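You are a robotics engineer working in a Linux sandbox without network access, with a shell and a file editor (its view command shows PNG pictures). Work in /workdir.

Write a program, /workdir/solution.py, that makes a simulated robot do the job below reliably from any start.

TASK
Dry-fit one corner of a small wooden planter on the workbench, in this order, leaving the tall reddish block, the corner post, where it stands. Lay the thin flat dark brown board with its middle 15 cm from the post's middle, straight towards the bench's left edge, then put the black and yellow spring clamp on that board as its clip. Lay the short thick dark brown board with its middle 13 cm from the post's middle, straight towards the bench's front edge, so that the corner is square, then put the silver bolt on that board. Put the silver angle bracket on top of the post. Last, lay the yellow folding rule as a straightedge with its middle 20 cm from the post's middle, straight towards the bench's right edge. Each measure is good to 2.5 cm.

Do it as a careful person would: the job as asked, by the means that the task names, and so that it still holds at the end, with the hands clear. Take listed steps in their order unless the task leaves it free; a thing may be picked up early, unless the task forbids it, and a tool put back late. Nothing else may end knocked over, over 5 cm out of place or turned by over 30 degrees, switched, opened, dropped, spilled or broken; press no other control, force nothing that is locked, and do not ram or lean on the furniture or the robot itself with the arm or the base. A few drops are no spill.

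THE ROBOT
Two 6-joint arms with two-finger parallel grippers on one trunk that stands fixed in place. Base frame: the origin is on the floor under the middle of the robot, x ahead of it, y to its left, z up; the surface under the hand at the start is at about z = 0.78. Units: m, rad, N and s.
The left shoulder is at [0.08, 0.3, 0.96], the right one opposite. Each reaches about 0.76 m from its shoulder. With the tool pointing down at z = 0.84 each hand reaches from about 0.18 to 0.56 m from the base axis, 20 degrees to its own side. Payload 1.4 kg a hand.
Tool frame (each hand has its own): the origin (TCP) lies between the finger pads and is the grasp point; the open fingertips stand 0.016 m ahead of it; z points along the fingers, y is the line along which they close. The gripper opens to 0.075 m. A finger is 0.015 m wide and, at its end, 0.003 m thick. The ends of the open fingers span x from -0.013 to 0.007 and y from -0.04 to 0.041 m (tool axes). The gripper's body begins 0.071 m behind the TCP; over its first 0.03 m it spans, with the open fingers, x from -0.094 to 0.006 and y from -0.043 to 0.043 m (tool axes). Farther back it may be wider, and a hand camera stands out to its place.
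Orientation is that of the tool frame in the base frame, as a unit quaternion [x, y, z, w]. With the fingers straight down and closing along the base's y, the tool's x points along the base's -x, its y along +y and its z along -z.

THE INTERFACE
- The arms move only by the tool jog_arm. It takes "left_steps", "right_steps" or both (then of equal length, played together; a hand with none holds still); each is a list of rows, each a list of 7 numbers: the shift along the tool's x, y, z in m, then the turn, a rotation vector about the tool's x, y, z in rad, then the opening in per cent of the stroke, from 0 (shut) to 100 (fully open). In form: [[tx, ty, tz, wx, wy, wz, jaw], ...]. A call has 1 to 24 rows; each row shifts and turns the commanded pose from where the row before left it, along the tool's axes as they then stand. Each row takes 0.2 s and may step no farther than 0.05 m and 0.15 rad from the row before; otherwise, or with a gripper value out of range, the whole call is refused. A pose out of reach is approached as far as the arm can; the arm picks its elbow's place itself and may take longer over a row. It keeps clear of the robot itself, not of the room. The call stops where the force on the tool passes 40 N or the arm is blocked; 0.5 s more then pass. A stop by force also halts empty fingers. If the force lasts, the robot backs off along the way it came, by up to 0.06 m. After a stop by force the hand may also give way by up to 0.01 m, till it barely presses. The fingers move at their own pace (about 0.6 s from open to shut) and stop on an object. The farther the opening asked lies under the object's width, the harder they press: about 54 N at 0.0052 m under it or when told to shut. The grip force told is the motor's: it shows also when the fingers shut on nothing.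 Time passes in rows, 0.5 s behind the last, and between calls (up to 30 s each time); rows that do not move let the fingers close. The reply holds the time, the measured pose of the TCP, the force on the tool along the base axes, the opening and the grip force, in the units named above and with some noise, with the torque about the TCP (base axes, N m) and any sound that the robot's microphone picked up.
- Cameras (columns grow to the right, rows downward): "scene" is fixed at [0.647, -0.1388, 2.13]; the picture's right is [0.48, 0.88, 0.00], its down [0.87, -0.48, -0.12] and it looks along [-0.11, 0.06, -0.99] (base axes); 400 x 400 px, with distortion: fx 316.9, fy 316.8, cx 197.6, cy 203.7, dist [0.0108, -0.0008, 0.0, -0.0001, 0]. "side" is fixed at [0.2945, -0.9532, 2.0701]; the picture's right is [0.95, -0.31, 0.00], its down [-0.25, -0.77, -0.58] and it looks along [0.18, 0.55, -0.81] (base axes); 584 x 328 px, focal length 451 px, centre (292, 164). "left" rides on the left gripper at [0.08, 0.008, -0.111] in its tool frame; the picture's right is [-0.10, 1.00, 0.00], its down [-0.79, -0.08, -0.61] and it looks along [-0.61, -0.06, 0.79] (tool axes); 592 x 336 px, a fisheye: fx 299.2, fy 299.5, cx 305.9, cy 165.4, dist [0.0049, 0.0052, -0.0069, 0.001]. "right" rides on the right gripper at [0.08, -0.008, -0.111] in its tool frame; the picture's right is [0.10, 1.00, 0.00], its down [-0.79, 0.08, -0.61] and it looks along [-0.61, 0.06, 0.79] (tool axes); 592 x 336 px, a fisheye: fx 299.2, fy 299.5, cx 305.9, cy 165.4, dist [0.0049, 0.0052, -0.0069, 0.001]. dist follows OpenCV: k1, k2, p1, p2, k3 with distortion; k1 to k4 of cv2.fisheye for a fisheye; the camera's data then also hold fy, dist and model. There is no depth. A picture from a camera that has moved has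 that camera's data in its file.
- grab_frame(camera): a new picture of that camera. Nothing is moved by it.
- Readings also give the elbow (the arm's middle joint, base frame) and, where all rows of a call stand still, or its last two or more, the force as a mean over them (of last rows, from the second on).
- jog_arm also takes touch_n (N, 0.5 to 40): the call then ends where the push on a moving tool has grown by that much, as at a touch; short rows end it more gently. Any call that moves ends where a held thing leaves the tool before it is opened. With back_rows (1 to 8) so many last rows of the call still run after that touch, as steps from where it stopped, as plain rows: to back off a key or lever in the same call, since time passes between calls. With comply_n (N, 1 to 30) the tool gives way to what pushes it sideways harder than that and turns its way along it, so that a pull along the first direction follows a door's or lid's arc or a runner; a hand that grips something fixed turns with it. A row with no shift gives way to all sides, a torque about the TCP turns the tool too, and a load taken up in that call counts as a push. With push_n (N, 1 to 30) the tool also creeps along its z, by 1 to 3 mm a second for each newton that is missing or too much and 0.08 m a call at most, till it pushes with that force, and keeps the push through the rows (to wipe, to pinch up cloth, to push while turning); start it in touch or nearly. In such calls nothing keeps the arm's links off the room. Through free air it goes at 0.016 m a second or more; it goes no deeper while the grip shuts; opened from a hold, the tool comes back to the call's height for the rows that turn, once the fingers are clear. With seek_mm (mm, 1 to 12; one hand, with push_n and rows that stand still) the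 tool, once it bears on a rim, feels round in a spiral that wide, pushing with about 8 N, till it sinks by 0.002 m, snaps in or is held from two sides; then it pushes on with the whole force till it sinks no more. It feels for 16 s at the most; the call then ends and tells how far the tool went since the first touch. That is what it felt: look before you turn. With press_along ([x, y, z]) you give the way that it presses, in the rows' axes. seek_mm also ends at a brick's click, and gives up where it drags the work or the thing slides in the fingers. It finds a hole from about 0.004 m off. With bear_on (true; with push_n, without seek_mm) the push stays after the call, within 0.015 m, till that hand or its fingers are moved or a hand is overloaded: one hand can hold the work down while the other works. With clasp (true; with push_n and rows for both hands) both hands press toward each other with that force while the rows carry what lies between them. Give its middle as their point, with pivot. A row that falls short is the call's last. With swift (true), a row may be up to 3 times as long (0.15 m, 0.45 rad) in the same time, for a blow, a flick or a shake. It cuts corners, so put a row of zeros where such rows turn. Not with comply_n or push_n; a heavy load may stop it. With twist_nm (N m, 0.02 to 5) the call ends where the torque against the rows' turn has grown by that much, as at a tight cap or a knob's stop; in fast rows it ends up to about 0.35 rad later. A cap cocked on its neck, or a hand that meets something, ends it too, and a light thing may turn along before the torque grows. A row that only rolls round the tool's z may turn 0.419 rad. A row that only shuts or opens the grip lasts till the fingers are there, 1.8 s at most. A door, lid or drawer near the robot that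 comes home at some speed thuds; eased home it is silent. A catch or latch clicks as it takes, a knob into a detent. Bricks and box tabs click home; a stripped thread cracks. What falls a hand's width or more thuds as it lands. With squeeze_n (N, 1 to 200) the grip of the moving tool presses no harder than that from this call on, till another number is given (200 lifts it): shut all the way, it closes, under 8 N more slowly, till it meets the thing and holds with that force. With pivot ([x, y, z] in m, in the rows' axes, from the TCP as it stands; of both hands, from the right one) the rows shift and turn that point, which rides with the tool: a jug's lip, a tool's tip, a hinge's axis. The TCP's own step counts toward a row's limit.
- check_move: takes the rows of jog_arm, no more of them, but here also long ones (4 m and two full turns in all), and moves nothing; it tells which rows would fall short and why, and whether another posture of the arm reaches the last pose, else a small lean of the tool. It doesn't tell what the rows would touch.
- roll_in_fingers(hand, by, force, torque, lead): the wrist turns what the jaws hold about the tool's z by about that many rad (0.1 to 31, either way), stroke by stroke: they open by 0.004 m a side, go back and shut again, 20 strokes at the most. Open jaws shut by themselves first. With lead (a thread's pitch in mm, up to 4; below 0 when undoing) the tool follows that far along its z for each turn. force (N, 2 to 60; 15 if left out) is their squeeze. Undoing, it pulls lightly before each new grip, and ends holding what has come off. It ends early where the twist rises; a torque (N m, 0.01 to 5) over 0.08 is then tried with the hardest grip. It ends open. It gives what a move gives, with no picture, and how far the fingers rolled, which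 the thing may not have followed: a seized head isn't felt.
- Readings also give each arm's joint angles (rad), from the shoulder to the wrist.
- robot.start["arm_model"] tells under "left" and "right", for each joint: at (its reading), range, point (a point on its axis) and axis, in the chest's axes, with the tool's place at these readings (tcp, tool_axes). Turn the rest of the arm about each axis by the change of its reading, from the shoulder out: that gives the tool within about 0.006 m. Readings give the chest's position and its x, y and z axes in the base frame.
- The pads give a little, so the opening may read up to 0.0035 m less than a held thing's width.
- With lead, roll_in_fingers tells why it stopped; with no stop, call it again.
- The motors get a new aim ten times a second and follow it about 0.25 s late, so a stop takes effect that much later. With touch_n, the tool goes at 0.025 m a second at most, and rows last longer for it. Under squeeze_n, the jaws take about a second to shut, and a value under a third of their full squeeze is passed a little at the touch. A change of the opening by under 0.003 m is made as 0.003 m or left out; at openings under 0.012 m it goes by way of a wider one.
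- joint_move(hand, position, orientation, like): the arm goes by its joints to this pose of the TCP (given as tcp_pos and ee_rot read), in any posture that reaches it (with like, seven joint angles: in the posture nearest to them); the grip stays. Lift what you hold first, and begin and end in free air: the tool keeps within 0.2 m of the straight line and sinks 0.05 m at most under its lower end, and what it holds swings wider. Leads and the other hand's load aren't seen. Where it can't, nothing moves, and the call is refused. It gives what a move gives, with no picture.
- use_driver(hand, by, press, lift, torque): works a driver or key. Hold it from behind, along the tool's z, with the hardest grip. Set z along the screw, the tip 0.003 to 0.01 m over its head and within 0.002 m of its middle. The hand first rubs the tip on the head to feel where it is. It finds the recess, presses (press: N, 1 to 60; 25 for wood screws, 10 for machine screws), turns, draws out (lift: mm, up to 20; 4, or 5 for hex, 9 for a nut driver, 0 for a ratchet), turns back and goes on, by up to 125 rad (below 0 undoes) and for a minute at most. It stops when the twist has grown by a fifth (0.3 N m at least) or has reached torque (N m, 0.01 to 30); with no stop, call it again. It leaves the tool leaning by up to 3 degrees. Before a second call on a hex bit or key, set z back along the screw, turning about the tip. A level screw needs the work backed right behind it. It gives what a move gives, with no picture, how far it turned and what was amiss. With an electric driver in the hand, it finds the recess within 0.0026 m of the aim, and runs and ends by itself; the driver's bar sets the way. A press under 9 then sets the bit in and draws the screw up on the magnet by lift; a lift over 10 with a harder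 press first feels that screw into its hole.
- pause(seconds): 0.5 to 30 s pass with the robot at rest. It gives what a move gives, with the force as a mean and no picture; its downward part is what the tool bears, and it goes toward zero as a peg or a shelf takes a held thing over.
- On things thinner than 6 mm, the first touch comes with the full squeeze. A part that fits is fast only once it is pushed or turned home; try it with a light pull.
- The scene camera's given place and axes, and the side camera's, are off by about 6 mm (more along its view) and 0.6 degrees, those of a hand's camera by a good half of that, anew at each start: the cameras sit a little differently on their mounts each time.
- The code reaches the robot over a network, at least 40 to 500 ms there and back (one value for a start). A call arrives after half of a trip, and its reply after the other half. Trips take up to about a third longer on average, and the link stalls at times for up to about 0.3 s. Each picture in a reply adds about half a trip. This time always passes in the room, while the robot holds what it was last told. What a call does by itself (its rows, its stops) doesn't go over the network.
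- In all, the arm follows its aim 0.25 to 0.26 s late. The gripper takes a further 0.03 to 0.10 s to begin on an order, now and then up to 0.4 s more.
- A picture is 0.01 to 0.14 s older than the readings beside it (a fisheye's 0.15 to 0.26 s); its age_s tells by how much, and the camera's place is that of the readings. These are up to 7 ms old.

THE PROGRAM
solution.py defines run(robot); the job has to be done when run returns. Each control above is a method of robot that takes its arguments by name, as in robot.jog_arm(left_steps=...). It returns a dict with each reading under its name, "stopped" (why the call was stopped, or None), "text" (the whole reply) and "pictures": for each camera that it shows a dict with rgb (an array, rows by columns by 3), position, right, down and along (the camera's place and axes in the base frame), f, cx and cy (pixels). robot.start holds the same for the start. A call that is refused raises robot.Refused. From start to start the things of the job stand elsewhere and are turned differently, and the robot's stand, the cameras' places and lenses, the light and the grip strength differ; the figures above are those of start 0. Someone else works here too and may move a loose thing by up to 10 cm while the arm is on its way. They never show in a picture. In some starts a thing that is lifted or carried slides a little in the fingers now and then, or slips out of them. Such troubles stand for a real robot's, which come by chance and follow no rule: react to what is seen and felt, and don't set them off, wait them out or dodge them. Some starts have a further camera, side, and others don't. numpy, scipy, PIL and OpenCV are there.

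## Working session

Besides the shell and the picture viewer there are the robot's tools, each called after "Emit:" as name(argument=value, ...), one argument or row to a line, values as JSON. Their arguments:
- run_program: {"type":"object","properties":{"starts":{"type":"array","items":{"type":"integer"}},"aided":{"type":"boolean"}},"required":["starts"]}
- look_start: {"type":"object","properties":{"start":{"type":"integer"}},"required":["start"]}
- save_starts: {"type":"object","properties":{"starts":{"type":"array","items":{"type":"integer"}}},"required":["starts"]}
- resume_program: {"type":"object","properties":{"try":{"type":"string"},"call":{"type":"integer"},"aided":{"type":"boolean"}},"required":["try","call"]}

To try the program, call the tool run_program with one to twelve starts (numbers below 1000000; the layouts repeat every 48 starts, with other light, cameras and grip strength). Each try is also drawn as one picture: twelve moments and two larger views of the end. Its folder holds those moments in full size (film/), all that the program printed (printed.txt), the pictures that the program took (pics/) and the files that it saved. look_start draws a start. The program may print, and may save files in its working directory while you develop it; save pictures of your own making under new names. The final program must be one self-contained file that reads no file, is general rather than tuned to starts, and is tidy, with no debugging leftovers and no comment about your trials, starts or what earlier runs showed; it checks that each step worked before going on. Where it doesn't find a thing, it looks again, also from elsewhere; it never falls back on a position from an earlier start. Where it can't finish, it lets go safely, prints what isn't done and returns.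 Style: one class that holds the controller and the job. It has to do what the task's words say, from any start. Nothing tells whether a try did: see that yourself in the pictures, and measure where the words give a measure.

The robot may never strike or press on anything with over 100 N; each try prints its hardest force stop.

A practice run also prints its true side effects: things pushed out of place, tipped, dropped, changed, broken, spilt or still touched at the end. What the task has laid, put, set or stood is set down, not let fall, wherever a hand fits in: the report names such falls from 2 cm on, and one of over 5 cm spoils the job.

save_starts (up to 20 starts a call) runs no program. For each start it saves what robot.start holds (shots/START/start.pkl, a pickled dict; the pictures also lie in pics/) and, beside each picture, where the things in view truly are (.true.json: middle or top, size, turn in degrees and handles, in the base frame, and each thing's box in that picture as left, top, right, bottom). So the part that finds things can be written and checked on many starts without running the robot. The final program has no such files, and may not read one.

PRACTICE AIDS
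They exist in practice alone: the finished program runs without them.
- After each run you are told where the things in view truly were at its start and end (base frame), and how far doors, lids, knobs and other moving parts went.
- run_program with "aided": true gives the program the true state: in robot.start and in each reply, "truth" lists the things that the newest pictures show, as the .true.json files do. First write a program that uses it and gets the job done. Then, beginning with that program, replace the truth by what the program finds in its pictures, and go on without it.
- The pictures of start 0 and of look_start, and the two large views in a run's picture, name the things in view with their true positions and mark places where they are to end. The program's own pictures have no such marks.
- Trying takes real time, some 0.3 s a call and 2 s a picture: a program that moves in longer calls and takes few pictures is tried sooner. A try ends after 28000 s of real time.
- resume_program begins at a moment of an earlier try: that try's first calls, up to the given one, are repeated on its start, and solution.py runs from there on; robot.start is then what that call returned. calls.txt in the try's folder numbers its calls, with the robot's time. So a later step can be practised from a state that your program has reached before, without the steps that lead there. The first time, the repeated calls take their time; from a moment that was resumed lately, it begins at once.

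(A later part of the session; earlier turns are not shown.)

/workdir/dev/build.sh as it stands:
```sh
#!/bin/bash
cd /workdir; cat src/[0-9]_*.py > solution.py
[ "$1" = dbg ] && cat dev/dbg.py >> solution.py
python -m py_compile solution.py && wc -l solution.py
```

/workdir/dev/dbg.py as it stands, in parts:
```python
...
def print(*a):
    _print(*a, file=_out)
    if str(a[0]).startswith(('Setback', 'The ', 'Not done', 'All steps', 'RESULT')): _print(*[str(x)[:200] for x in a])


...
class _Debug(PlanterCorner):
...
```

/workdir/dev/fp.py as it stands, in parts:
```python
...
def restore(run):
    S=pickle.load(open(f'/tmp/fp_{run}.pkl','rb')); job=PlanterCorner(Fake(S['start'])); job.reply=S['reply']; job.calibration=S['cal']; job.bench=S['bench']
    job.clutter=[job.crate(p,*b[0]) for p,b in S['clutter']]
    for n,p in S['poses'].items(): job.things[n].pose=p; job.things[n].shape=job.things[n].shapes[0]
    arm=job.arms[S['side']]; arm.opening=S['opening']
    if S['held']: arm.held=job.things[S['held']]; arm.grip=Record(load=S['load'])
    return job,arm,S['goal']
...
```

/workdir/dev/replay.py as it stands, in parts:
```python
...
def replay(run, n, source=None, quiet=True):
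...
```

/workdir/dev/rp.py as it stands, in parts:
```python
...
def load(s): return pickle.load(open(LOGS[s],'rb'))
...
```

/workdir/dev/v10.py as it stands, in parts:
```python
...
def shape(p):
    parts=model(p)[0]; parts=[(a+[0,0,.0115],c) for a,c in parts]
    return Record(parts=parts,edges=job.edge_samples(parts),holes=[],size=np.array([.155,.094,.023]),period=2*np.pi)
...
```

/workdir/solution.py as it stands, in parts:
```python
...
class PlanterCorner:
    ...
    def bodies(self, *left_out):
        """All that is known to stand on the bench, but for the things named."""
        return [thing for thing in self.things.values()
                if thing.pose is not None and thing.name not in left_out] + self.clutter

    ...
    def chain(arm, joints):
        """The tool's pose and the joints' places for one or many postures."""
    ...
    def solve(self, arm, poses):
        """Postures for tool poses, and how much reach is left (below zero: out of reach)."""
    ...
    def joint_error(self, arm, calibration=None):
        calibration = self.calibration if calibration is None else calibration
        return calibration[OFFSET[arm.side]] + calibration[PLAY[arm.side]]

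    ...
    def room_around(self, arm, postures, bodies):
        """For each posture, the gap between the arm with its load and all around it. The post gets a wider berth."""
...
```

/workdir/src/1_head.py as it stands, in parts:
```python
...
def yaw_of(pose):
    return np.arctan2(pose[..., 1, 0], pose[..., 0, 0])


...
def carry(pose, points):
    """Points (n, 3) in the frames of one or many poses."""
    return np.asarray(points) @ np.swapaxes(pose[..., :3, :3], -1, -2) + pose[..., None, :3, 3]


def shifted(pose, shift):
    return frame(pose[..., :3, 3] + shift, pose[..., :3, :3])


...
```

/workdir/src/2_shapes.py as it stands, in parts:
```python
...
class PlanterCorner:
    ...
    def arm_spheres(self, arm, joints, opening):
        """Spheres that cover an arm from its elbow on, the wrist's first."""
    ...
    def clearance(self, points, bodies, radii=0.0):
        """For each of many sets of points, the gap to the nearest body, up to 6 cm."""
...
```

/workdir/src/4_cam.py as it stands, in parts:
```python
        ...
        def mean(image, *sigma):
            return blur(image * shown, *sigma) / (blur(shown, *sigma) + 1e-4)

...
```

View /workdir/runs/033_start43/film.png

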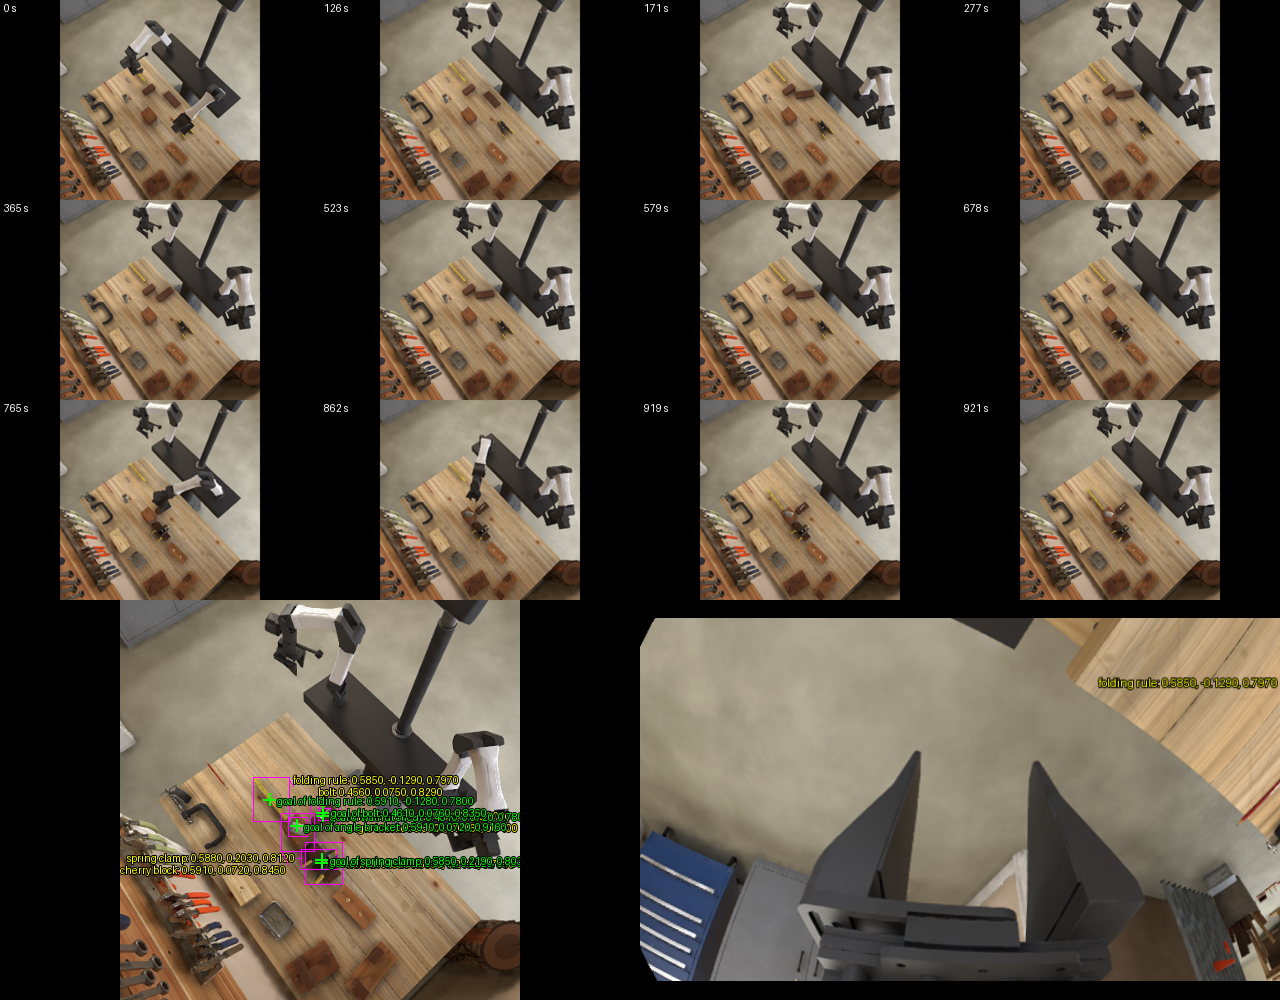

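```bash
cd /workdir && dev/build.sh dbg
```

```text
1855 solution.py
```

Emit:
run_program(
  starts=[43],
  aided=true,
)

```text
start 43: the program ran to its end; ended at 693 s after 292 calls; force stops 3, the hardest at 40 N; side effects: none; picture: runs/034_start43/film.png
truly, at the start (base frame, m): walnut offcut middle [0.34, 0.067, 0.79], turned -90.0 degrees; workbench top top [0.61, 0.16, 0.78], turned -90.0 degrees; spring clamp middle [0.455, 0.313, 0.792], turned -96.0 degrees; walnut offcut middle [0.44, -0.128, 0.8], turned 0.0 degrees; bolt middle [0.52, -0.334, 0.789], turned 85.0 degrees; angle bracket middle [0.644, -0.184, 0.81], turned 77.0 degrees; cherry block middle [0.591, 0.072, 0.845], turned -90.0 degrees; folding rule middle [0.416, -0.328, 0.797], turned -90.0 degrees; wood screw middle [0.606, 0.356, 0.809], turned -48.0 degrees; peg holder middle [0.6, 0.424, 0.826], turned -85.0 degrees; pencil middle [0.701, -0.38, 0.784], turned -90.0 degrees; wood screw middle [0.629, 0.64, 0.809], turned -47.0 degrees
truly, at the end (base frame, m): walnut offcut middle [0.356, -0.006, 0.79], turned -31.0 degrees; workbench top top [0.61, 0.16, 0.78], turned -90.0 degrees; spring clamp middle [0.455, 0.313, 0.792], turned -96.0 degrees; walnut offcut middle [0.44, -0.128, 0.8], turned 0.0 degrees; bolt middle [0.52, -0.334, 0.789], turned 85.0 degrees; angle bracket middle [0.644, -0.184, 0.81], turned 77.0 degrees; cherry block middle [0.591, 0.072, 0.845], turned -90.0 degrees; folding rule middle [0.416, -0.328, 0.797], turned -90.0 degrees
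truly, parts that move: clamp pad slides from -18 (shut) to 120 (open) mm: -0 at the start, -0 to -0 on the way, -0 at the end; right bench drawer slides from 0 (shut) to 360 (open) mm: 0 at the start, 0 to 0 on the way, 0 at the end; left bench drawer slides from 0 (shut) to 360 (open) mm: 0 at the start, 0 to 0 on the way, 0 at the end
Setback (stop at call 43)
Setback: stopped in row 2 (left hand): the force on the tool passed its limit at 40 N (the readings are from after the stop); the commanded pose is now the measured one
Setback: no free way for the left arm
Setback: no free way for the left arm
Setback: no free way for the left arm
Setback (stop at call 127)
Setback: stopped in row 19 (left hand): the force on the tool passed its limit at 40 N (the readings are from after the stop); the commanded pose is now the measured one
Setback: no free way for the left arm
Setback: no free way for the left arm
Setback: no free way for the left arm
Setback (stop at call 213)
Setback: stopped in row 4 (left hand): the force on the tool passed its limit at 40 N (the readings are from after the stop); the commanded pose is now the measured one
Setback: no free way for the left arm
Setback: no free way for the left arm
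Setback: no free way for the left arm
Not done: thin board, clamp, thick board, bolt, bracket, rule.
RESULT post 0 | thin  -235,-228,-31d,h20 clamp 99,319,z2 thick -21,-200,0d,h40 bolt 80,-206,z-11 brack 53,-256,z-35 rule -175,-200,0d,h34
```

```bash
cd /workdir && dev/build.sh; sed -n 22,110p runs/034_start43/log.txt | cut -c1-200
```

```text
1739 solution.py
[30 88s]    rival bolt 0.66 (1 5 -0d)
[30 88s]    adopt bolt 0.66/1.00 (1 5 -0d)
[30 88s] sweep  thin *(1 -0 1d) post*(4 6 0d) thick*(1 1 1d) rule*(1 3 -0d) clamp*(-2 -1 -1d) brack*(1 1 -1d) bolt*(1 5 -0d) S [ 13.  -5. -13.   3.]
[33 123s] survey thin *(2 -4 1d) post*(-10 12 1d) thick*(4 -0 2d) rule*(6 2 1d) clamp*(-4 -4 0d) brack*(4 3 -0d) bolt*(7 6 1d)
[33 123s] PICK thin board left w60 open75 tilt6 slant0 cost5.9 at [0.331 0.094 0.799] entry [0.    0.    0.035]
[37 133s]    look left reg [ 3.9  5.2 -0.9] h155
[37 133s]    fit thin board 0.58/0.92 was (2 -4 1d) now (1 -6 1d)
[37 133s]    reconciled (1 -5 1d) tool [ 0.   0.  -0.1]
[38 135s]       glide [ 0.  -0.7 -0.5] F [ 1.  1. -3.] w75.0
[39 137s]       feel  [ 1.1 -2.5  0.8] F [0. 0. 2.] w75.0
[40 139s]       fingers 0 -> 59.4 N 53.9 F [ 1. -1.  2.]
[41 141s]       glide [-0.   0.4 -0.5] F [ 1. -1. -3.] w59.4
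[41 141s] PUT thin board [0.571 0.234 0.78 ] yaw90 exit [0.    0.    0.035]
Setback (stop at call 43)
   [43] STOP stopped in row 2 (left hand): the force on the tool passed its limit at 40 N (the readings are from after the stop); the commanded pose is now the measured one
Setback: stopped in row 2 (left hand): the force on the tool passed its limit at 40 N (the readings are from after the stop); the commanded pose is now the measured one
[45 153s] PUT thin board [ 0.35 -0.    0.78] yaw150 exit [0.    0.    0.035]
[48 160s]    look left reg [ 1.8  3.7 -0.2] h154
[49 162s]       glide [-1.  -1.   0.2] F [-0.  2. -2.] w59.4
[50 164s]       feel  [-0.1  0.3  0.6] F [-1.  1.  2.] w59.4
[51 166s]       glide [0.2 0.9 0. ] F [-2. -0.  1.] w59.4
[52 167s]       fingers 75 -> 75.0 N 0.1 F [-0. -1.  2.]
[53 169s]       glide [-0.2  0.5  0.8] F [-0.  1. -3.] w75.0
[56 174s]    adopt thin board 0.70/1.00 (4 -2 2d)
[56 174s]    track thick board change 0.031 score 0.67/1.00
[56 174s]    rival thick board 0.67 (4 0 1d)
[56 174s] survey thin *(4 -2 2d) post*(-10 12 1d) thick*(4 -0 2d) rule*(6 2 1d) clamp*(-4 -4 0d) brack*(4 3 -0d) bolt*(7 6 1d)
[56 174s] PICK thin board left w60 open75 tilt6 slant0 cost5.9 at [0.335 0.011 0.799] entry [0.    0.    0.035]
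[59 185s]    look left reg [1.9 3.7 0.7] h156
[59 185s]    fit thin board 0.78/0.77 was (4 -2 2d) now (1 -1 1d)
[59 185s]    reconciled (3 -2 1d) tool [ 0.  0. -0.]
[60 187s]       glide [-0.   0.4 -1.9] F [1. 1. 2.] w75.0
[61 189s]       feel  [ 0.6 -0.8 -0.3] F [-1.  1.  3.] w75.0
[62 191s]       fingers 0 -> 59.4 N 53.5 F [ 2. -1.  2.]
[63 193s]       glide [-0.1  2.1 -3.4] F [-0. -0. -3.] w59.4
[63 193s] PUT thin board [0.571 0.234 0.78 ] yaw90 exit [0.    0.    0.035]
Setback: no free way for the left arm
[64 200s] PUT thin board [ 0.35 -0.    0.78] yaw150 exit [0.    0.    0.035]
[67 203s]    look left reg [0.3 1.  0.9] h154
[68 205s]       glide [ 1.3 -1.2  0.1] F [-1.  1. -3.] w59.4
[69 207s]       feel  [ 0.6 -1.7  3. ] F [ 1. -0.  3.] w59.4
[70 208s]       feel  [ 0.2 -1.1  1.9] F [-1.  0.  5.] w59.4
[71 210s]       glide [ 0.8 -0.2  0.4] F [0. 1. 3.] w59.4
[72 211s]       fingers 75 -> 75.0 N 0.0 F [ 0. -1.  2.]
[73 213s]       glide [ 1.3  1.3 -0. ] F [-0.  0. -2.] w75.0
[76 218s]    adopt thin board 0.72/1.00 (3 -2 2d)
[76 218s] survey thin *(3 -2 2d) post*(-10 12 1d) thick*(4 -0 2d) rule*(6 2 1d) clamp*(-4 -4 0d) brack*(4 3 -0d) bolt*(7 6 1d)
[76 218s] PICK thin board left w60 open75 tilt6 slant0 cost5.9 at [0.337 0.012 0.799] entry [0.    0.    0.035]
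[79 227s]    look left reg [1.1 2.2 0.2] h156
[79 227s]    fit thin board 0.78/0.77 was (3 -2 2d) now (-0 -1 1d)
[79 227s]    reconciled (2 -2 1d) tool [0. 0. 0.]
[80 230s]       glide [ 2.4 -2.3  1.4] F [-0.  0.  0.] w75.0
[81 231s]       glide [-4.3  4.8 -4.2] F [-2.  2. -1.] w75.0
[82 232s]       glide [ 2.4 -2.8  2. ] F [-2.  2. -3.] w75.0
[83 233s]       glide [0.  0.2 1. ] F [ 2. -1.  1.] w75.0
[84 236s]       feel  [ 1.2 -1.5  0.4] F [ 3. -2.  1.] w75.0
[85 237s]       fingers 0 -> 59.4 N 54.2 F [ 2. -1.  2.]
[86 239s]       glide [ 0.4  1.6 -1.9] F [ 2. -3. -4.] w59.4
[86 239s] PUT thin board [0.571 0.234 0.78 ] yaw90 exit [0.    0.    0.035]
Setback: no free way for the left arm
[87 247s] PUT thin board [ 0.35 -0.    0.78] yaw150 exit [0.    0.    0.035]
[90 249s]    look left reg [ 0.7  1.9 -0.3] h157
[91 251s]       glide [ 0.8 -0.6 -0.2] F [ 4. -3. -1.] w59.4
[92 254s]       feel  [-0.7  0.5  0.3] F [-0. -0.  3.] w59.4
[93 255s]       glide [0. 0. 0.] F [-1.  2.  2.] w59.4
[94 256s]       fingers 75 -> 75.0 N 0.1 F [-1.  0.  2.]
[95 258s]       glide [-0.1  0.2  1.9] F [ 4. -3. -2.] w75.0
[98 263s]    adopt thin board 0.70/1.00 (4 -2 2d)
[98 263s] survey thin *(4 -2 2d) post*(-10 12 1d) thick*(4 -0 2d) rule*(6 2 1d) clamp*(-4 -4 0d) brack*(4 3 -0d) bolt*(7 6 1d)
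[98 263s] PICK thin board left w60 open75 tilt-12 slant0 cost7.3 at [0.325 0.017 0.8  ] entry [0.    0.    0.035]
[101 273s]    look left reg [2.3 1.6 1.8] h179
[101 273s]    fit thin board 0.80/0.82 was (4 -2 2d) now (4 -3 1d)
[101 273s]    reconciled (4 -3 1d) tool [ 0.  0. -0.]
[102 275s]       glide [0.7 0.1 0.2] F [-4.  4.  1.] w75.0
[103 277s]       feel  [-1.3  0.8 -4. ] F [0. 1. 2.] w75.0
[104 278s]       feel  [1.7 1.5 1. ] F [-4.  3. -1.] w75.0
[105 280s]       fingers 0 -> 59.4 N 53.7 F [ 0. -1.  0.]
[106 282s]       glide [ 0.3  0.1 -3.1] F [-4.  5. -3.] w59.4
[106 282s] PUT thin board [0.571 0.234 0.78 ] yaw90 exit [0.    0.    0.035]
Setback: no free way for the left arm
[107 290s] PUT thin board [ 0.35 -0.    0.78] yaw0 exit [0.    0.    0.035]
[110 294s]    look left reg [0.9 0.2 0.5] h176
[111 296s]       glide [-0.8  0.9 -1.2] F [ 3. -2. -3.] w59.4
[112 299s]       feel  [ 0.5 -0.6  1.3] F [ 4. -3.  2.] w59.4
[113 300s]       glide [ 1.2  1.1 -0. ] F [-2.  2.  1.] w59.4
[114 301s]       fingers 75 -> 74.6 N 0.1 F [0. 0. 2.]
[115 303s]       glide [-0.3 -1.4  2.2] F [-3.  3. -1.] w74.6
[118 308s]    adopt thin board 0.75/1.00 (3 -2 1d)
[118 308s] survey thin *(3 -2 1d) post*(-10 12 1d) thick*(4 -0 2d) rule*(6 2 1d) clamp*(-4 -4 0d) brack*(4 3 -0d) bolt*(7 6 1d)
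```

```bash
cd /workdir && cat dev/replay.py; cat dev/r1.py; cat dev/fp.py | head -40; python - <<'E'
import pickle, numpy as np
np.set_printoptions(precision=3,suppress=True,linewidth=200)
start, log = pickle.load(open('runs/034_start43/log.pkl','rb'))
for c in (41,42,43,44,126,127,212,213):
    n,k,o=log[c-1]
    print(c,n,len(k.get('left_steps',[])),'t',o.get('t'),'tcp',o.get('left_tcp_pos'),'q',o.get('left_joint angles'),'F',o.get('left_contact_force'),'T',o.get('left_torque'),'el',o.get('left_elbow'))
    if o.get('stopped'): print('   ',o['text'][:420].replace('\n',' | '))
E
```

```text
# from replay import replay; ns, job = replay('010_start16', 95): runs that try's own program on its logged replies, till it asks for call n+1
import pickle, sys, io, os, contextlib
class Stop(BaseException): pass
def replay(run, n, source=None, quiet=True):
    st, calls = pickle.load(open(f'/workdir/runs/{run}/log.pkl', 'rb'))
    src = open(source or f'/workdir/runs/{run}/solution.py').read().replace("open('log.txt', 'w')", "open('/tmp/replay_log.txt', 'w')")
    ns = {}; exec(compile(src, 'prog', 'exec'), ns)
    class R:
        Refused = RuntimeError; start = st; i = 0
        def __getattr__(s, name):
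            def call(**k):
                if R.i >= n: raise Stop
                c = calls[R.i]; R.i += 1
                assert c[0] == name, (R.i, c[0], name)
                return c[2]
            return call
    job = ns['_Debug'](ns['_Log'](R()))
    try:
        job.run()
    except Stop: pass
    ns['_out'].flush()
    return ns, job, calls
from replay import *
import numpy as np
run,n=sys.argv[1],int(sys.argv[2])
src=open(f'/workdir/runs/{run}/solution.py').read()+'''
_fp=_Debug.find_path; _F=[]
def _find(s,arm,goal):
    r=_fp(s,arm,goal)
    if r is None:
        import pickle
        _F.append((arm.side,goal)); raise KeyboardInterrupt
    return r
_Debug.find_path=_find
'''
open('/tmp/s_%s.py'%run,'w').write(src)
import replay as R
class J: pass
try:
    st, calls = pickle.load(open(f'/workdir/runs/{run}/log.pkl', 'rb'))
    src=src.replace("open('log.txt', 'w')", "open('/tmp/replay_log.txt', 'w')")
    ns={}; exec(compile(src,'prog','exec'),ns)
    class Rb:
        Refused = RuntimeError; start = st; i = 0
        def __getattr__(s, name):
            def call(**k):
                c = calls[Rb.i]; Rb.i += 1
                assert c[0] == name, (Rb.i, c[0], name)
                return c[2]
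            return call
    job = ns['_Debug'](ns['_Log'](Rb())); job.run()
except KeyboardInterrupt: pass
side,goal=ns['_F'][0]; arm=job.arms[side]
state=dict(start=st,reply=job.reply,cal=job.calibration,bench=job.bench,clutter=[(c.pose,c.shape.boxes) for c in job.clutter],poses={n:t.pose for n,t in job.things.items()},side=side,goal=goal,held=arm.held and arm.held.name,load=arm.grip and arm.grip.load,opening=arm.opening)
pickle.dump(state,open(f'/tmp/fp_{run}.pkl','wb')); print(Rb.i)
from rp import *
import time
def restore(run):
    S=pickle.load(open(f'/tmp/fp_{run}.pkl','rb')); job=PlanterCorner(Fake(S['start'])); job.reply=S['reply']; job.calibration=S['cal']; job.bench=S['bench']
    job.clutter=[job.crate(p,*b[0]) for p,b in S['clutter']]
    for n,p in S['poses'].items(): job.things[n].pose=p; job.things[n].shape=job.things[n].shapes[0]
    arm=job.arms[S['side']]; arm.opening=S['opening']
    if S['held']: arm.held=job.things[S['held']]; arm.grip=Record(load=S['load'])
    return job,arm,S['goal']
if __name__=='__main__':
  for run in sys.argv[1:]:
    job,arm,goal=restore(run); bodies=job.bodies(arm.held.name if arm.held else None)
    q=np.linspace(job.posture(arm),goal,11); print(q[[0,-1]].round(2)); print(job.chain(arm,q)[0][[0,-1],:3,3].round(3))
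    print('room',(job.room_around(arm,q,bodies)*1e3).round(0))
    pts,r=job.arm_spheres(arm,q,.05); 
    for b in bodies+[job.trunk]:
        c=job.clearance(pts,[b],r); l=job.clearance(carry(job.chain(arm,q)[0]@arm.grip.load,arm.held.shape.skin),[b])
        if min(c.min(),l.min())<.04: print(b.name,(c*1e3).round(0),(l*1e3).round(0))
    print('floor',(((pts[...,2]-r).min(1)-.78)*1e3).round(0))
    for k in range(3):
        t0=time.time(); p=job.find_path(arm,goal); print(None if p is None else job.chain(arm,np.array(p))[0][:,:3,3].round(3).tolist(),'%.1fs'%(time.time()-t0))
41 jog_arm 5 t 140.9 tcp [0.3355, 0.0646, 0.8411] q [0.744, 0.405, 0.0, 1.89, 0.667, 1.452, -0.848] F [0.7, -0.6, -3.2] T [-0.03, -0.03, 0.03] el [0.1509, 0.2162, 1.2031]
42 jog_arm 24 t 149.4 tcp [0.6113, 0.2059, 1.0009] q [0.208, 0.908, 0.0, 0.492, 1.22, 1.482, -0.965] F [-2.7, 0.2, -4.3] T [-0.07, -0.37, -0.04] el [0.283, 0.253, 1.1228]
43 jog_arm 21 t 150.5 tcp [0.6084, 0.2075, 0.9668] q [0.206, 0.956, 0.0, 0.515, 1.22, 1.485, -0.939] F [14.0, -2.6, 2.0] T [0.0, -0.02, -0.01] el [0.2909, 0.2521, 1.1121]
    t: 150.5 | left_tcp_pos: [0.6084, 0.2075, 0.9668] | left_ee_rot: [0.536, 0.813, 0.041, 0.223] | left_contact_force: [14.0, -2.6, 2.0] | left_torque: [0.0, -0.02, -0.01] | left_grip_width: 0.0594 | left_grip_force: 53.5 | left_joint angles: [0.206, 0.956, 0.0, 0.515, 1.22, 1.485, -0.939] | left_elbow: [0.2909, 0.2521, 1.1121] | right_tcp_pos: [0.1434, -0.4653, 0.9682] | right_ee_rot: [0.523, 0.852, -0.014, 0.02] | right_contact_force: [0.5
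44 joint_move 0 t 151.5 tcp [0.6071, 0.2076, 0.9672] q [0.204, 0.944, 0.0, 0.534, 1.215, 1.484, -0.941] F [7.2, -1.4, 0.8] T [0.01, 0.08, 0.0] el [0.2891, 0.252, 1.115]
126 jog_arm 24 t 334.6 tcp [0.5574, 0.2213, 0.9491] q [-0.017, 0.798, 0.0, 0.918, 1.241, 1.295, 1.456] F [-11.9, -0.2, -4.2] T [-0.1, -0.05, 0.01] el [0.2688, 0.3042, 1.1439]
127 jog_arm 24 t 339.2 tcp [0.5816, 0.1996, 0.8245] q [0.133, 1.206, 0.0, 0.557, 1.18, 1.538, 0.602] F [15.2, -1.7, -0.4] T [0.04, 0.18, -0.01] el [0.3239, 0.2651, 1.054]
    t: 339.2 | left_tcp_pos: [0.5816, 0.1996, 0.8245] | left_ee_rot: [-0.23, 0.968, -0.051, 0.087] | left_contact_force: [15.2, -1.7, -0.4] | left_torque: [0.04, 0.18, -0.01] | left_grip_width: 0.0594 | left_grip_force: 53.4 | left_joint angles: [0.133, 1.206, 0.0, 0.557, 1.18, 1.538, 0.602] | left_elbow: [0.3239, 0.2651, 1.054] | right_tcp_pos: [0.1432, -0.4654, 0.9683] | right_ee_rot: [0.524, 0.851, -0.014, 0.02] | right_contact_force: [-0.
212 jog_arm 24 t 529.5 tcp [0.5842, 0.2089, 1.018] q [0.298, 0.867, 0.0, 0.515, 1.246, 1.862, -0.468] F [-9.4, 3.4, -6.1] T [-0.06, 0.06, -0.09] el [0.2721, 0.2348, 1.1309]
213 jog_arm 24 t 530.9 tcp [0.5912, 0.2098, 0.9422] q [0.246, 1.0, 0.0, 0.518, 1.223, 1.735, -0.349] F [1.5, 0.2, -5.6] T [-0.03, 0.04, 0.03] el [0.2949, 0.241, 1.1032]
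    t: 530.9 | left_tcp_pos: [0.5912, 0.2098, 0.9422] | left_ee_rot: [0.271, 0.939, 0.09, 0.193] | left_contact_force: [1.5, 0.2, -5.6] | left_torque: [-0.03, 0.04, 0.03] | left_grip_width: 0.0594 | left_grip_force: 52.6 | left_joint angles: [0.246, 1.0, 0.0, 0.518, 1.223, 1.735, -0.349] | left_elbow: [0.2949, 0.241, 1.1032] | right_tcp_pos: [0.1435, -0.4653, 0.9683] | right_ee_rot: [0.523, 0.852, -0.014, 0.02] | right_contact_force: [-0.1, -
```

```bash
cd /workdir/dev && cat > t43.py <<'E'
from replay import *
import numpy as np
np.set_printoptions(precision=3,suppress=True,linewidth=200)
run,n=sys.argv[1],int(sys.argv[2])
src=open(f'/workdir/runs/{run}/solution.py').read()+'''
_P=[]
_aa=_Debug.aims_along
def _a(s,arm,path,pace):
    r=_aa(s,arm,path,pace); _P.append((len(s.robot.calls),np.array(path),r)); return r
_Debug.aims_along=_a
'''
open('/tmp/s43.py','w').write(src)
ns,job,calls=replay(run,n,'/tmp/s43.py'); arm=job.arms['left']
c,path,aims=ns['_P'][-1]; print('path from call',c); print(np.c_[path,job.chain(arm,path)[0][:,:3,3]])
q,r=job.solve(arm,aims); tq=q+job.joint_error(arm)
room=job.room_around(arm,tq,job.bodies(arm.held.name))
for i in range(len(q)): print(i+1,q[i],aims[i,:3,3],'reach %.0f room %.0f'%(r[i]*1e3,room[i]*1e3))
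print('err',job.joint_error(arm)); print([(b.name,b.pose[:2,3],b.shape.boxes[0][1]) for b in job.bodies()])
for k in range(c,n+2):
    print(k+1,[(t['name'][:8],t['centre'],t['yaw']) for t in calls[k][2].get('truth',[]) if t['name'] in('walnut offcut','cherry block','spring clamp')])
E
OMP_NUM_THREADS=1 python t43.py 034_start43 42 | cut -c1-400
```

```text
path from call 41
[[ 0.711  0.439  1.876  0.759  1.492 -0.843  0.331  0.093  0.833]
 [ 0.516  0.715  0.892  1.35   1.483 -1.047  0.474  0.092  0.968]
 [ 0.24   0.852  0.479  1.35   1.418 -1.38   0.592  0.188  1.027]
 [ 0.115  1.039  0.45   1.35   1.654 -0.346  0.578  0.269  0.934]
 [ 0.08   1.18   0.45   1.35   1.362 -0.559  0.572  0.248  0.861]
 [ 0.149  1.177  0.565  1.383  1.467 -1.421  0.571  0.25   0.834]]
1 [ 0.731  0.428  1.836  0.697  1.458 -0.862] [0.347 0.063 0.845] reach 93 room 39
2 [ 0.712  0.452  1.75   0.749  1.458 -0.881] [0.363 0.058 0.857] reach 88 room 39
3 [ 0.694  0.477  1.665  0.8    1.458 -0.899] [0.378 0.055 0.869] reach 83 room 39
4 [ 0.676  0.501  1.579  0.852  1.458 -0.917] [0.393 0.053 0.881] reach 78 room 39
5 [ 0.658  0.525  1.493  0.903  1.458 -0.936] [0.408 0.052 0.893] reach 72 room 39
6 [ 0.64   0.55   1.407  0.955  1.458 -0.954] [0.421 0.052 0.906] reach 67 room 39
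7 [ 0.622  0.574  1.322  1.007  1.458 -0.973] [0.434 0.053 0.918] reach 62 room 39
8 [ 0.604  0.598  1.236  1.058  1.458 -0.991] [0.447 0.055 0.93 ] reach 57 room 39
9 [ 0.586  0.623  1.15   1.11   1.458 -1.01 ] [0.458 0.058 0.943] reach 52 room 38
10 [ 0.568  0.647  1.064  1.161  1.458 -1.028] [0.469 0.061 0.955] reach 43 room 33
11 [ 0.55   0.671  0.978  1.213  1.458 -1.046] [0.478 0.066 0.967] reach 35 room 31
12 [ 0.532  0.696  0.893  1.263  1.456 -1.066] [0.487 0.071 0.978] reach 27 room 32
13 [ 0.492  0.716  0.833  1.264  1.437 -1.114] [0.507 0.08  0.987] reach 22 room 31
14 [ 0.451  0.736  0.773  1.264  1.428 -1.162] [0.526 0.092 0.996] reach 18 room 34
15 [ 0.412  0.756  0.714  1.264  1.418 -1.21 ] [0.544 0.106 1.006] reach 14 room 38
16 [ 0.372  0.775  0.655  1.264  1.409 -1.257] [0.562 0.12  1.016] reach 11 room 39
17 [ 0.333  0.795  0.596  1.264  1.4   -1.304] [0.578 0.135 1.026] reach 8 room 39
18 [ 0.294  0.814  0.537  1.264  1.391 -1.351] [0.593 0.152 1.036] reach 6 room 39
19 [ 0.256  0.834  0.48   1.264  1.382 -1.395] [0.606 0.169 1.046] reach 4 room 39
20 [ 0.246  0.849  0.478  1.264  1.413 -1.3  ] [0.607 0.179 1.037] reach 4 room 39
21 [ 0.235  0.865  0.475  1.264  1.432 -1.214] [0.606 0.188 1.028] reach 4 room 39
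22 [ 0.225  0.88   0.473  1.264  1.452 -1.128] [0.606 0.195 1.019] reach 3 room 39
23 [ 0.215  0.896  0.471  1.264  1.471 -1.043] [0.605 0.203 1.01 ] reach 3 room 39
24 [ 0.204  0.911  0.468  1.264  1.491 -0.957] [0.605 0.21  1.002] reach 3 room 39
25 [ 0.194  0.926  0.466  1.264  1.51  -0.871] [0.604 0.217 0.994] reach 3 room 36
26 [ 0.184  0.942  0.464  1.264  1.53  -0.785] [0.603 0.224 0.985] reach 3 room 33
27 [ 0.173  0.957  0.462  1.264  1.55  -0.7  ] [0.602 0.23  0.977] reach 3 room 32
28 [ 0.163  0.973  0.459  1.264  1.569 -0.614] [0.601 0.237 0.969] reach 3 room 34
29 [ 0.153  0.988  0.457  1.264  1.589 -0.528] [0.6   0.243 0.962] reach 3 room 39
30 [ 0.142  1.003  0.455  1.264  1.608 -0.443] [0.599 0.248 0.954] reach 3 room 39
31 [ 0.132  1.019  0.453  1.263  1.628 -0.357] [0.598 0.254 0.946] reach 3 room 36
32 [ 0.122  1.059  0.452  1.264  1.536 -0.423] [0.598 0.247 0.924] reach 3 room 25
33 [ 0.111  1.101  0.452  1.264  1.45  -0.486] [0.596 0.241 0.902] reach 3 room 27
34 [ 0.101  1.143  0.452  1.264  1.364 -0.549] [0.594 0.235 0.881] reach 3 room 25
35 [ 0.1    1.161  0.476  1.266  1.332 -0.624] [0.589 0.233 0.866] reach 4 room 20
36 [ 0.116  1.159  0.487  1.269  1.353 -0.71 ] [0.588 0.231 0.863] reach 4 room 15
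37 [ 0.122  1.157  0.498  1.272  1.364 -0.796] [0.588 0.232 0.861] reach 4 room 14
38 [ 0.129  1.155  0.51   1.276  1.374 -0.881] [0.588 0.232 0.859] reach 5 room 13
39 [ 0.136  1.153  0.521  1.279  1.385 -0.967] [0.588 0.233 0.857] reach 5 room 12
40 [ 0.143  1.151  0.532  1.282  1.395 -1.053] [0.588 0.233 0.855] reach 5 room 11
41 [ 0.15   1.149  0.544  1.286  1.406 -1.138] [0.589 0.232 0.853] reach 6 room 11
42 [ 0.157  1.147  0.555  1.289  1.416 -1.224] [0.589 0.232 0.851] reach 6 room 11
43 [ 0.164  1.145  0.567  1.292  1.426 -1.31 ] [0.59  0.231 0.85 ] reach 7 room 12
44 [ 0.171  1.143  0.578  1.296  1.437 -1.396] [0.59  0.23  0.848] reach 7 room 12
45 [ 0.174  1.142  0.584  1.297  1.442 -1.438] [0.59  0.229 0.847] reach 8 room 12
err [-0.021  0.031 -0.014  0.091  0.031  0.012]
[('thin board', array([0.331, 0.074]), array([0.08, 0.03, 0.02])), ('post', array([0.581, 0.084]), array([0.05, 0.04, 0.13])), ('thick board', array([ 0.434, -0.117]), array([0.055, 0.025, 0.04 ])), ('rule', array([ 0.412, -0.314]), array([0.117, 0.009, 0.034])), ('clamp', array([0.419, 0.325]), array([0.076, 0.006, 0.022])), ('bracket', array([ 0.638, -0.17 ]), array([0.03 , 0.02 , 0.003])), ('bo
42 [('walnut o', [0.597, 0.199, 0.949], -67.0), ('spring c', [0.455, 0.313, 0.792], -96.0), ('walnut o', [0.44, -0.128, 0.8], 0.0), ('cherry b', [0.591, 0.072, 0.845], -90.0)]
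43 [('walnut o', [0.6, 0.201, 0.934], -65.0), ('spring c', [0.455, 0.313, 0.792], -96.0), ('walnut o', [0.44, -0.128, 0.8], 0.0), ('cherry b', [0.591, 0.072, 0.845], -90.0)]
44 [('walnut o', [0.599, 0.201, 0.937], -65.0), ('spring c', [0.455, 0.313, 0.792], -96.0), ('walnut o', [0.44, -0.128, 0.8], 0.0), ('cherry b', [0.591, 0.072, 0.845], -90.0)]
```

```bash
cd /workdir/dev; OMP_NUM_THREADS=1 python r1.py 034_start43 70 && cat > t44.py <<'E'
from fp import *
np.set_printoptions(precision=3,suppress=True,linewidth=200)
job,arm,goal=restore('034_start43'); bodies=job.bodies(arm.held.name); T=job.chain(arm,goal)[0]
for b in bodies: print(b.name,b.pose[:2,3],np.degrees(yaw_of(b.pose)).round(),b.shape.boxes[0].ravel())
print(T[:3,3])
for d in np.arange(0,.16,.02):
    P=shifted(T,[-d,0,.25*d]); q,r=job.solve(arm,P[None]); pts,rad=job.arm_spheres(arm,q,.075); load=carry(P@arm.grip.load,arm.held.shape.skin)[None]
    print('back %.0f'%(d*1e3),'room %.0f wanted %.0f reach %.0f'%(job.room_around(arm,q,bodies)[0]*1e3,min(7+.2*d*1e3,30),r[0]*1e3),[(b.name[:5],round(job.clearance(pts,[b],rad)[0]*1e3),round(job.clearance(load,[b])[0]*1e3)) for b in bodies if min(job.clearance(pts,[b],rad)[0],job.clearance(load,[b])[0])<.045])
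E
OMP_NUM_THREADS=1 python t44.py
```

```text
Setback (stop at call 43)
Setback: stopped in row 2 (left hand): the force on the tool passed its limit at 40 N (the readings are from after the stop); the commanded pose is now the measured one
63
post [0.581 0.084] 91.0 [-0.05 -0.04  0.    0.05  0.04  0.13]
thick board [ 0.434 -0.117] 2.0 [-0.055 -0.025  0.     0.055  0.025  0.04 ]
rule [ 0.412 -0.314] 91.0 [-0.117 -0.009  0.     0.117  0.009  0.034]
clamp [0.419 0.325] -96.0 [ 0.057 -0.006  0.     0.076  0.006  0.022]
bracket [ 0.638 -0.17 ] 77.0 [-0.027 -0.02   0.     0.03   0.02   0.003]
bolt [ 0.517 -0.317] 86.0 [-0.029 -0.01   0.    -0.021  0.01   0.017]
obstacle [ 0.859 -0.242] 3.0 [-0.055 -0.152  0.     0.055  0.152  0.1  ]
obstacle [0.847 0.288] 4.0 [-0.044 -0.06   0.     0.044  0.06   0.1  ]
obstacle [0.838 0.503] 84.0 [-0.063 -0.09   0.     0.063  0.09   0.1  ]
obstacle [ 0.696 -0.347] 90.0 [-0.045 -0.008  0.     0.045  0.008  0.01 ]
obstacle [0.681 0.646] 7.0 [-0.106 -0.053  0.     0.106  0.053  0.1  ]
obstacle [0.586 0.434] 7.0 [-0.041 -0.09   0.     0.041  0.09   0.1  ]
[0.571 0.252 0.833]
back 0 room 13 wanted 7 reach 7 [('post', 29, 20), ('obsta', 47, 27)]
back 20 room 13 wanted 11 reach 25 [('post', 29, 20), ('obsta', 52, 27)]
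back 40 room 13 wanted 15 reach 43 [('post', 30, 20), ('obsta', 57, 27)]
back 60 room 13 wanted 19 reach 52 [('post', 30, 21), ('clamp', 45, 44), ('obsta', 60, 30)]
back 80 room 18 wanted 23 reach 57 [('post', 31, 28), ('clamp', 37, 37), ('obsta', 60, 43)]
back 100 room 24 wanted 27 reach 61 [('post', 34, 44), ('clamp', 40, 38)]
back 120 room 33 wanted 30 reach 64 [('clamp', 45, 43)]
back 140 room 39 wanted 30 reach 66 []
```

```bash
cd /workdir/dev && cat > t45.py <<'E'
# radial force readings against the elbow angle, over logged runs (free-air moves and all)
import pickle,glob,numpy as np
R=[]
for p in sorted(glob.glob('/workdir/runs/0[23]*_start*/log.pkl'))[-22:]:
    st,calls=pickle.load(open(p,'rb'))
    for n,k,o in calls:
        if n=='jog_arm':
            for s in('left','right'):
                if s+'_steps' in k: R.append((o[s+'_joint angles'][3],np.linalg.norm(o[s+'_contact_force']),'force' in str(o['stopped'])))
R=np.array(R)
for a,b in zip((0,.45,.5,.55,.6,.65,.7,.8,1.),(.45,.5,.55,.6,.65,.7,.8,1.,3)):
    m=R[(R[:,0]>=a)&(R[:,0]<b)]
    if len(m): print('%.2f-%.2f n=%d mean %.0f max %.0f stops %d'%(a,b,len(m),m[:,1].mean(),m[:,1].max(),m[:,2].sum()))
E
python t45.py; ls ../shots | tr '\n' ' '; cat truth.py; cat p6.py | head -30
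```

```text
0.00-0.45 n=2 mean 1 max 2 stops 0
0.45-0.50 n=2 mean 9 max 12 stops 0
0.50-0.55 n=25 mean 7 max 15 stops 2
0.55-0.60 n=21 mean 9 max 16 stops 1
0.60-0.65 n=34 mean 12 max 17 stops 0
0.65-0.70 n=53 mean 8 max 19 stops 0
0.70-0.80 n=195 mean 7 max 18 stops 0
0.80-1.00 n=539 mean 7 max 17 stops 0
1.00-3.00 n=3155 mean 5 max 16 stops 0
0 1 10 11 12 13 14 144 145 147 148 149 15 151 152 153 154 155 157 16 160 161 162 166 168 169 17 171 174 179 18 19 192 194 195 197 198 2 20 200 201 204 207 208 209 21 210 212 213 214 216 219 22 222 224 227 23 24 25 26 27 28 29 3 30 31 32 33 34 35 36 37 38 39 4 5 6 7 8 86 9 import json, glob, pickle
def truth(s):
    out={}
    for f in sorted(glob.glob(f'/workdir/shots/{s}/pics/000_*.true.json')):
        for t in json.load(open(f))['things']:
            n=t['name']
            if n=='walnut offcut': n='thin' if max(t['size'])>0.135 else 'thick'
            if n=='wood screw': continue
            out.setdefault(n,t)
    return out
if __name__=='__main__':
    T={s:truth(s) for s in range(36)}
    names=sorted({n for t in T.values() for n in t})
    print(names)
    for n in ['workbench top','cherry block','thin','thick']:
        print(n)
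        for s,t in T.items():
            if n in t: 
                a=t[n]; print('  ',s,a.get('centre',a.get('top')),a['size'],a['yaw'],a.get('tilt'))
            else: print('  ',s,'--')
# planner on synthetic layouts: dev layouts jittered, small things turned at random
from p1 import *
def gaps():
    T=list(job.things.values())
    return min(job.clearance(carry(a.pose,a.shape.skin)[None],[b])[0] for a in T for b in T+job.clutter if a is not b)
def make(seed):
    rng=np.random.default_rng(seed)
    while True:
        s=rng.integers(36)
        if not setup(s): continue
        for n,th in job.things.items():
            d=rng.uniform(-.025,.025,2)*(1 if n not in SEATS else 1.6)
            if n=='post': d[0]=min(d[0],.715-th.pose[0,3])
            if n in SEATS: d[0]=min(d[0],{'bracket':.75,'bolt':.72,'clamp':.62}[n]-th.pose[0,3])
            th.pose=flat_pose(*(th.pose[:2,3]+d),.78,rng.uniform(-3.2,3.2) if n in SEATS else yaw_of(th.pose))
        if gaps()>.012 and all(job.on_bench(t.pose[:3,3],.012) for t in job.things.values()): return s
def play():
    line=''
    for n in STEPS:
        th=job.things[n]
        for k in range(6):
            p=job.plan_step(th)
            if p is None: return line+' | FAIL '+n+' at %.2f %.2f %.0f'%(*th.pose[:2,3],np.degrees(yaw_of(th.pose)))
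            p.thing.pose=p.goal if p.goal[2,2]>.999 else flat_pose(*p.goal[:2,3],.91,yaw_of(p.goal)); line+=' | '+desc(p)
            if p.thing is th and (p.goal[2,3]>.79 or (not isinstance(STEPS[n],str) and len(p.goals.poses)==26)):
                if p.goal[2,3]<.79: th.pose=job.target(n)
                break
            line+=' ASIDE'
        else: return line+' | FAIL loop '+n
        job.done.add(n)
```

Emit:
save_starts(
  starts=[40,41,42,43,44],
)

```text
shots/40: start.pkl, pics/000_scene.true.json, pics/000_right.true.json, pics/000_left.true.json, pics/000_side.true.json
shots/41: start.pkl, pics/000_scene.true.json, pics/000_right.true.json, pics/000_left.true.json, pics/000_side.true.json
shots/42: start.pkl, pics/000_scene.true.json, pics/000_right.true.json, pics/000_left.true.json, pics/000_side.true.json
shots/43: start.pkl, pics/000_scene.true.json, pics/000_right.true.json, pics/000_left.true.json, pics/000_side.true.json
shots/44: start.pkl, pics/000_scene.true.json, pics/000_right.true.json, pics/000_left.true.json, pics/000_side.true.json
```

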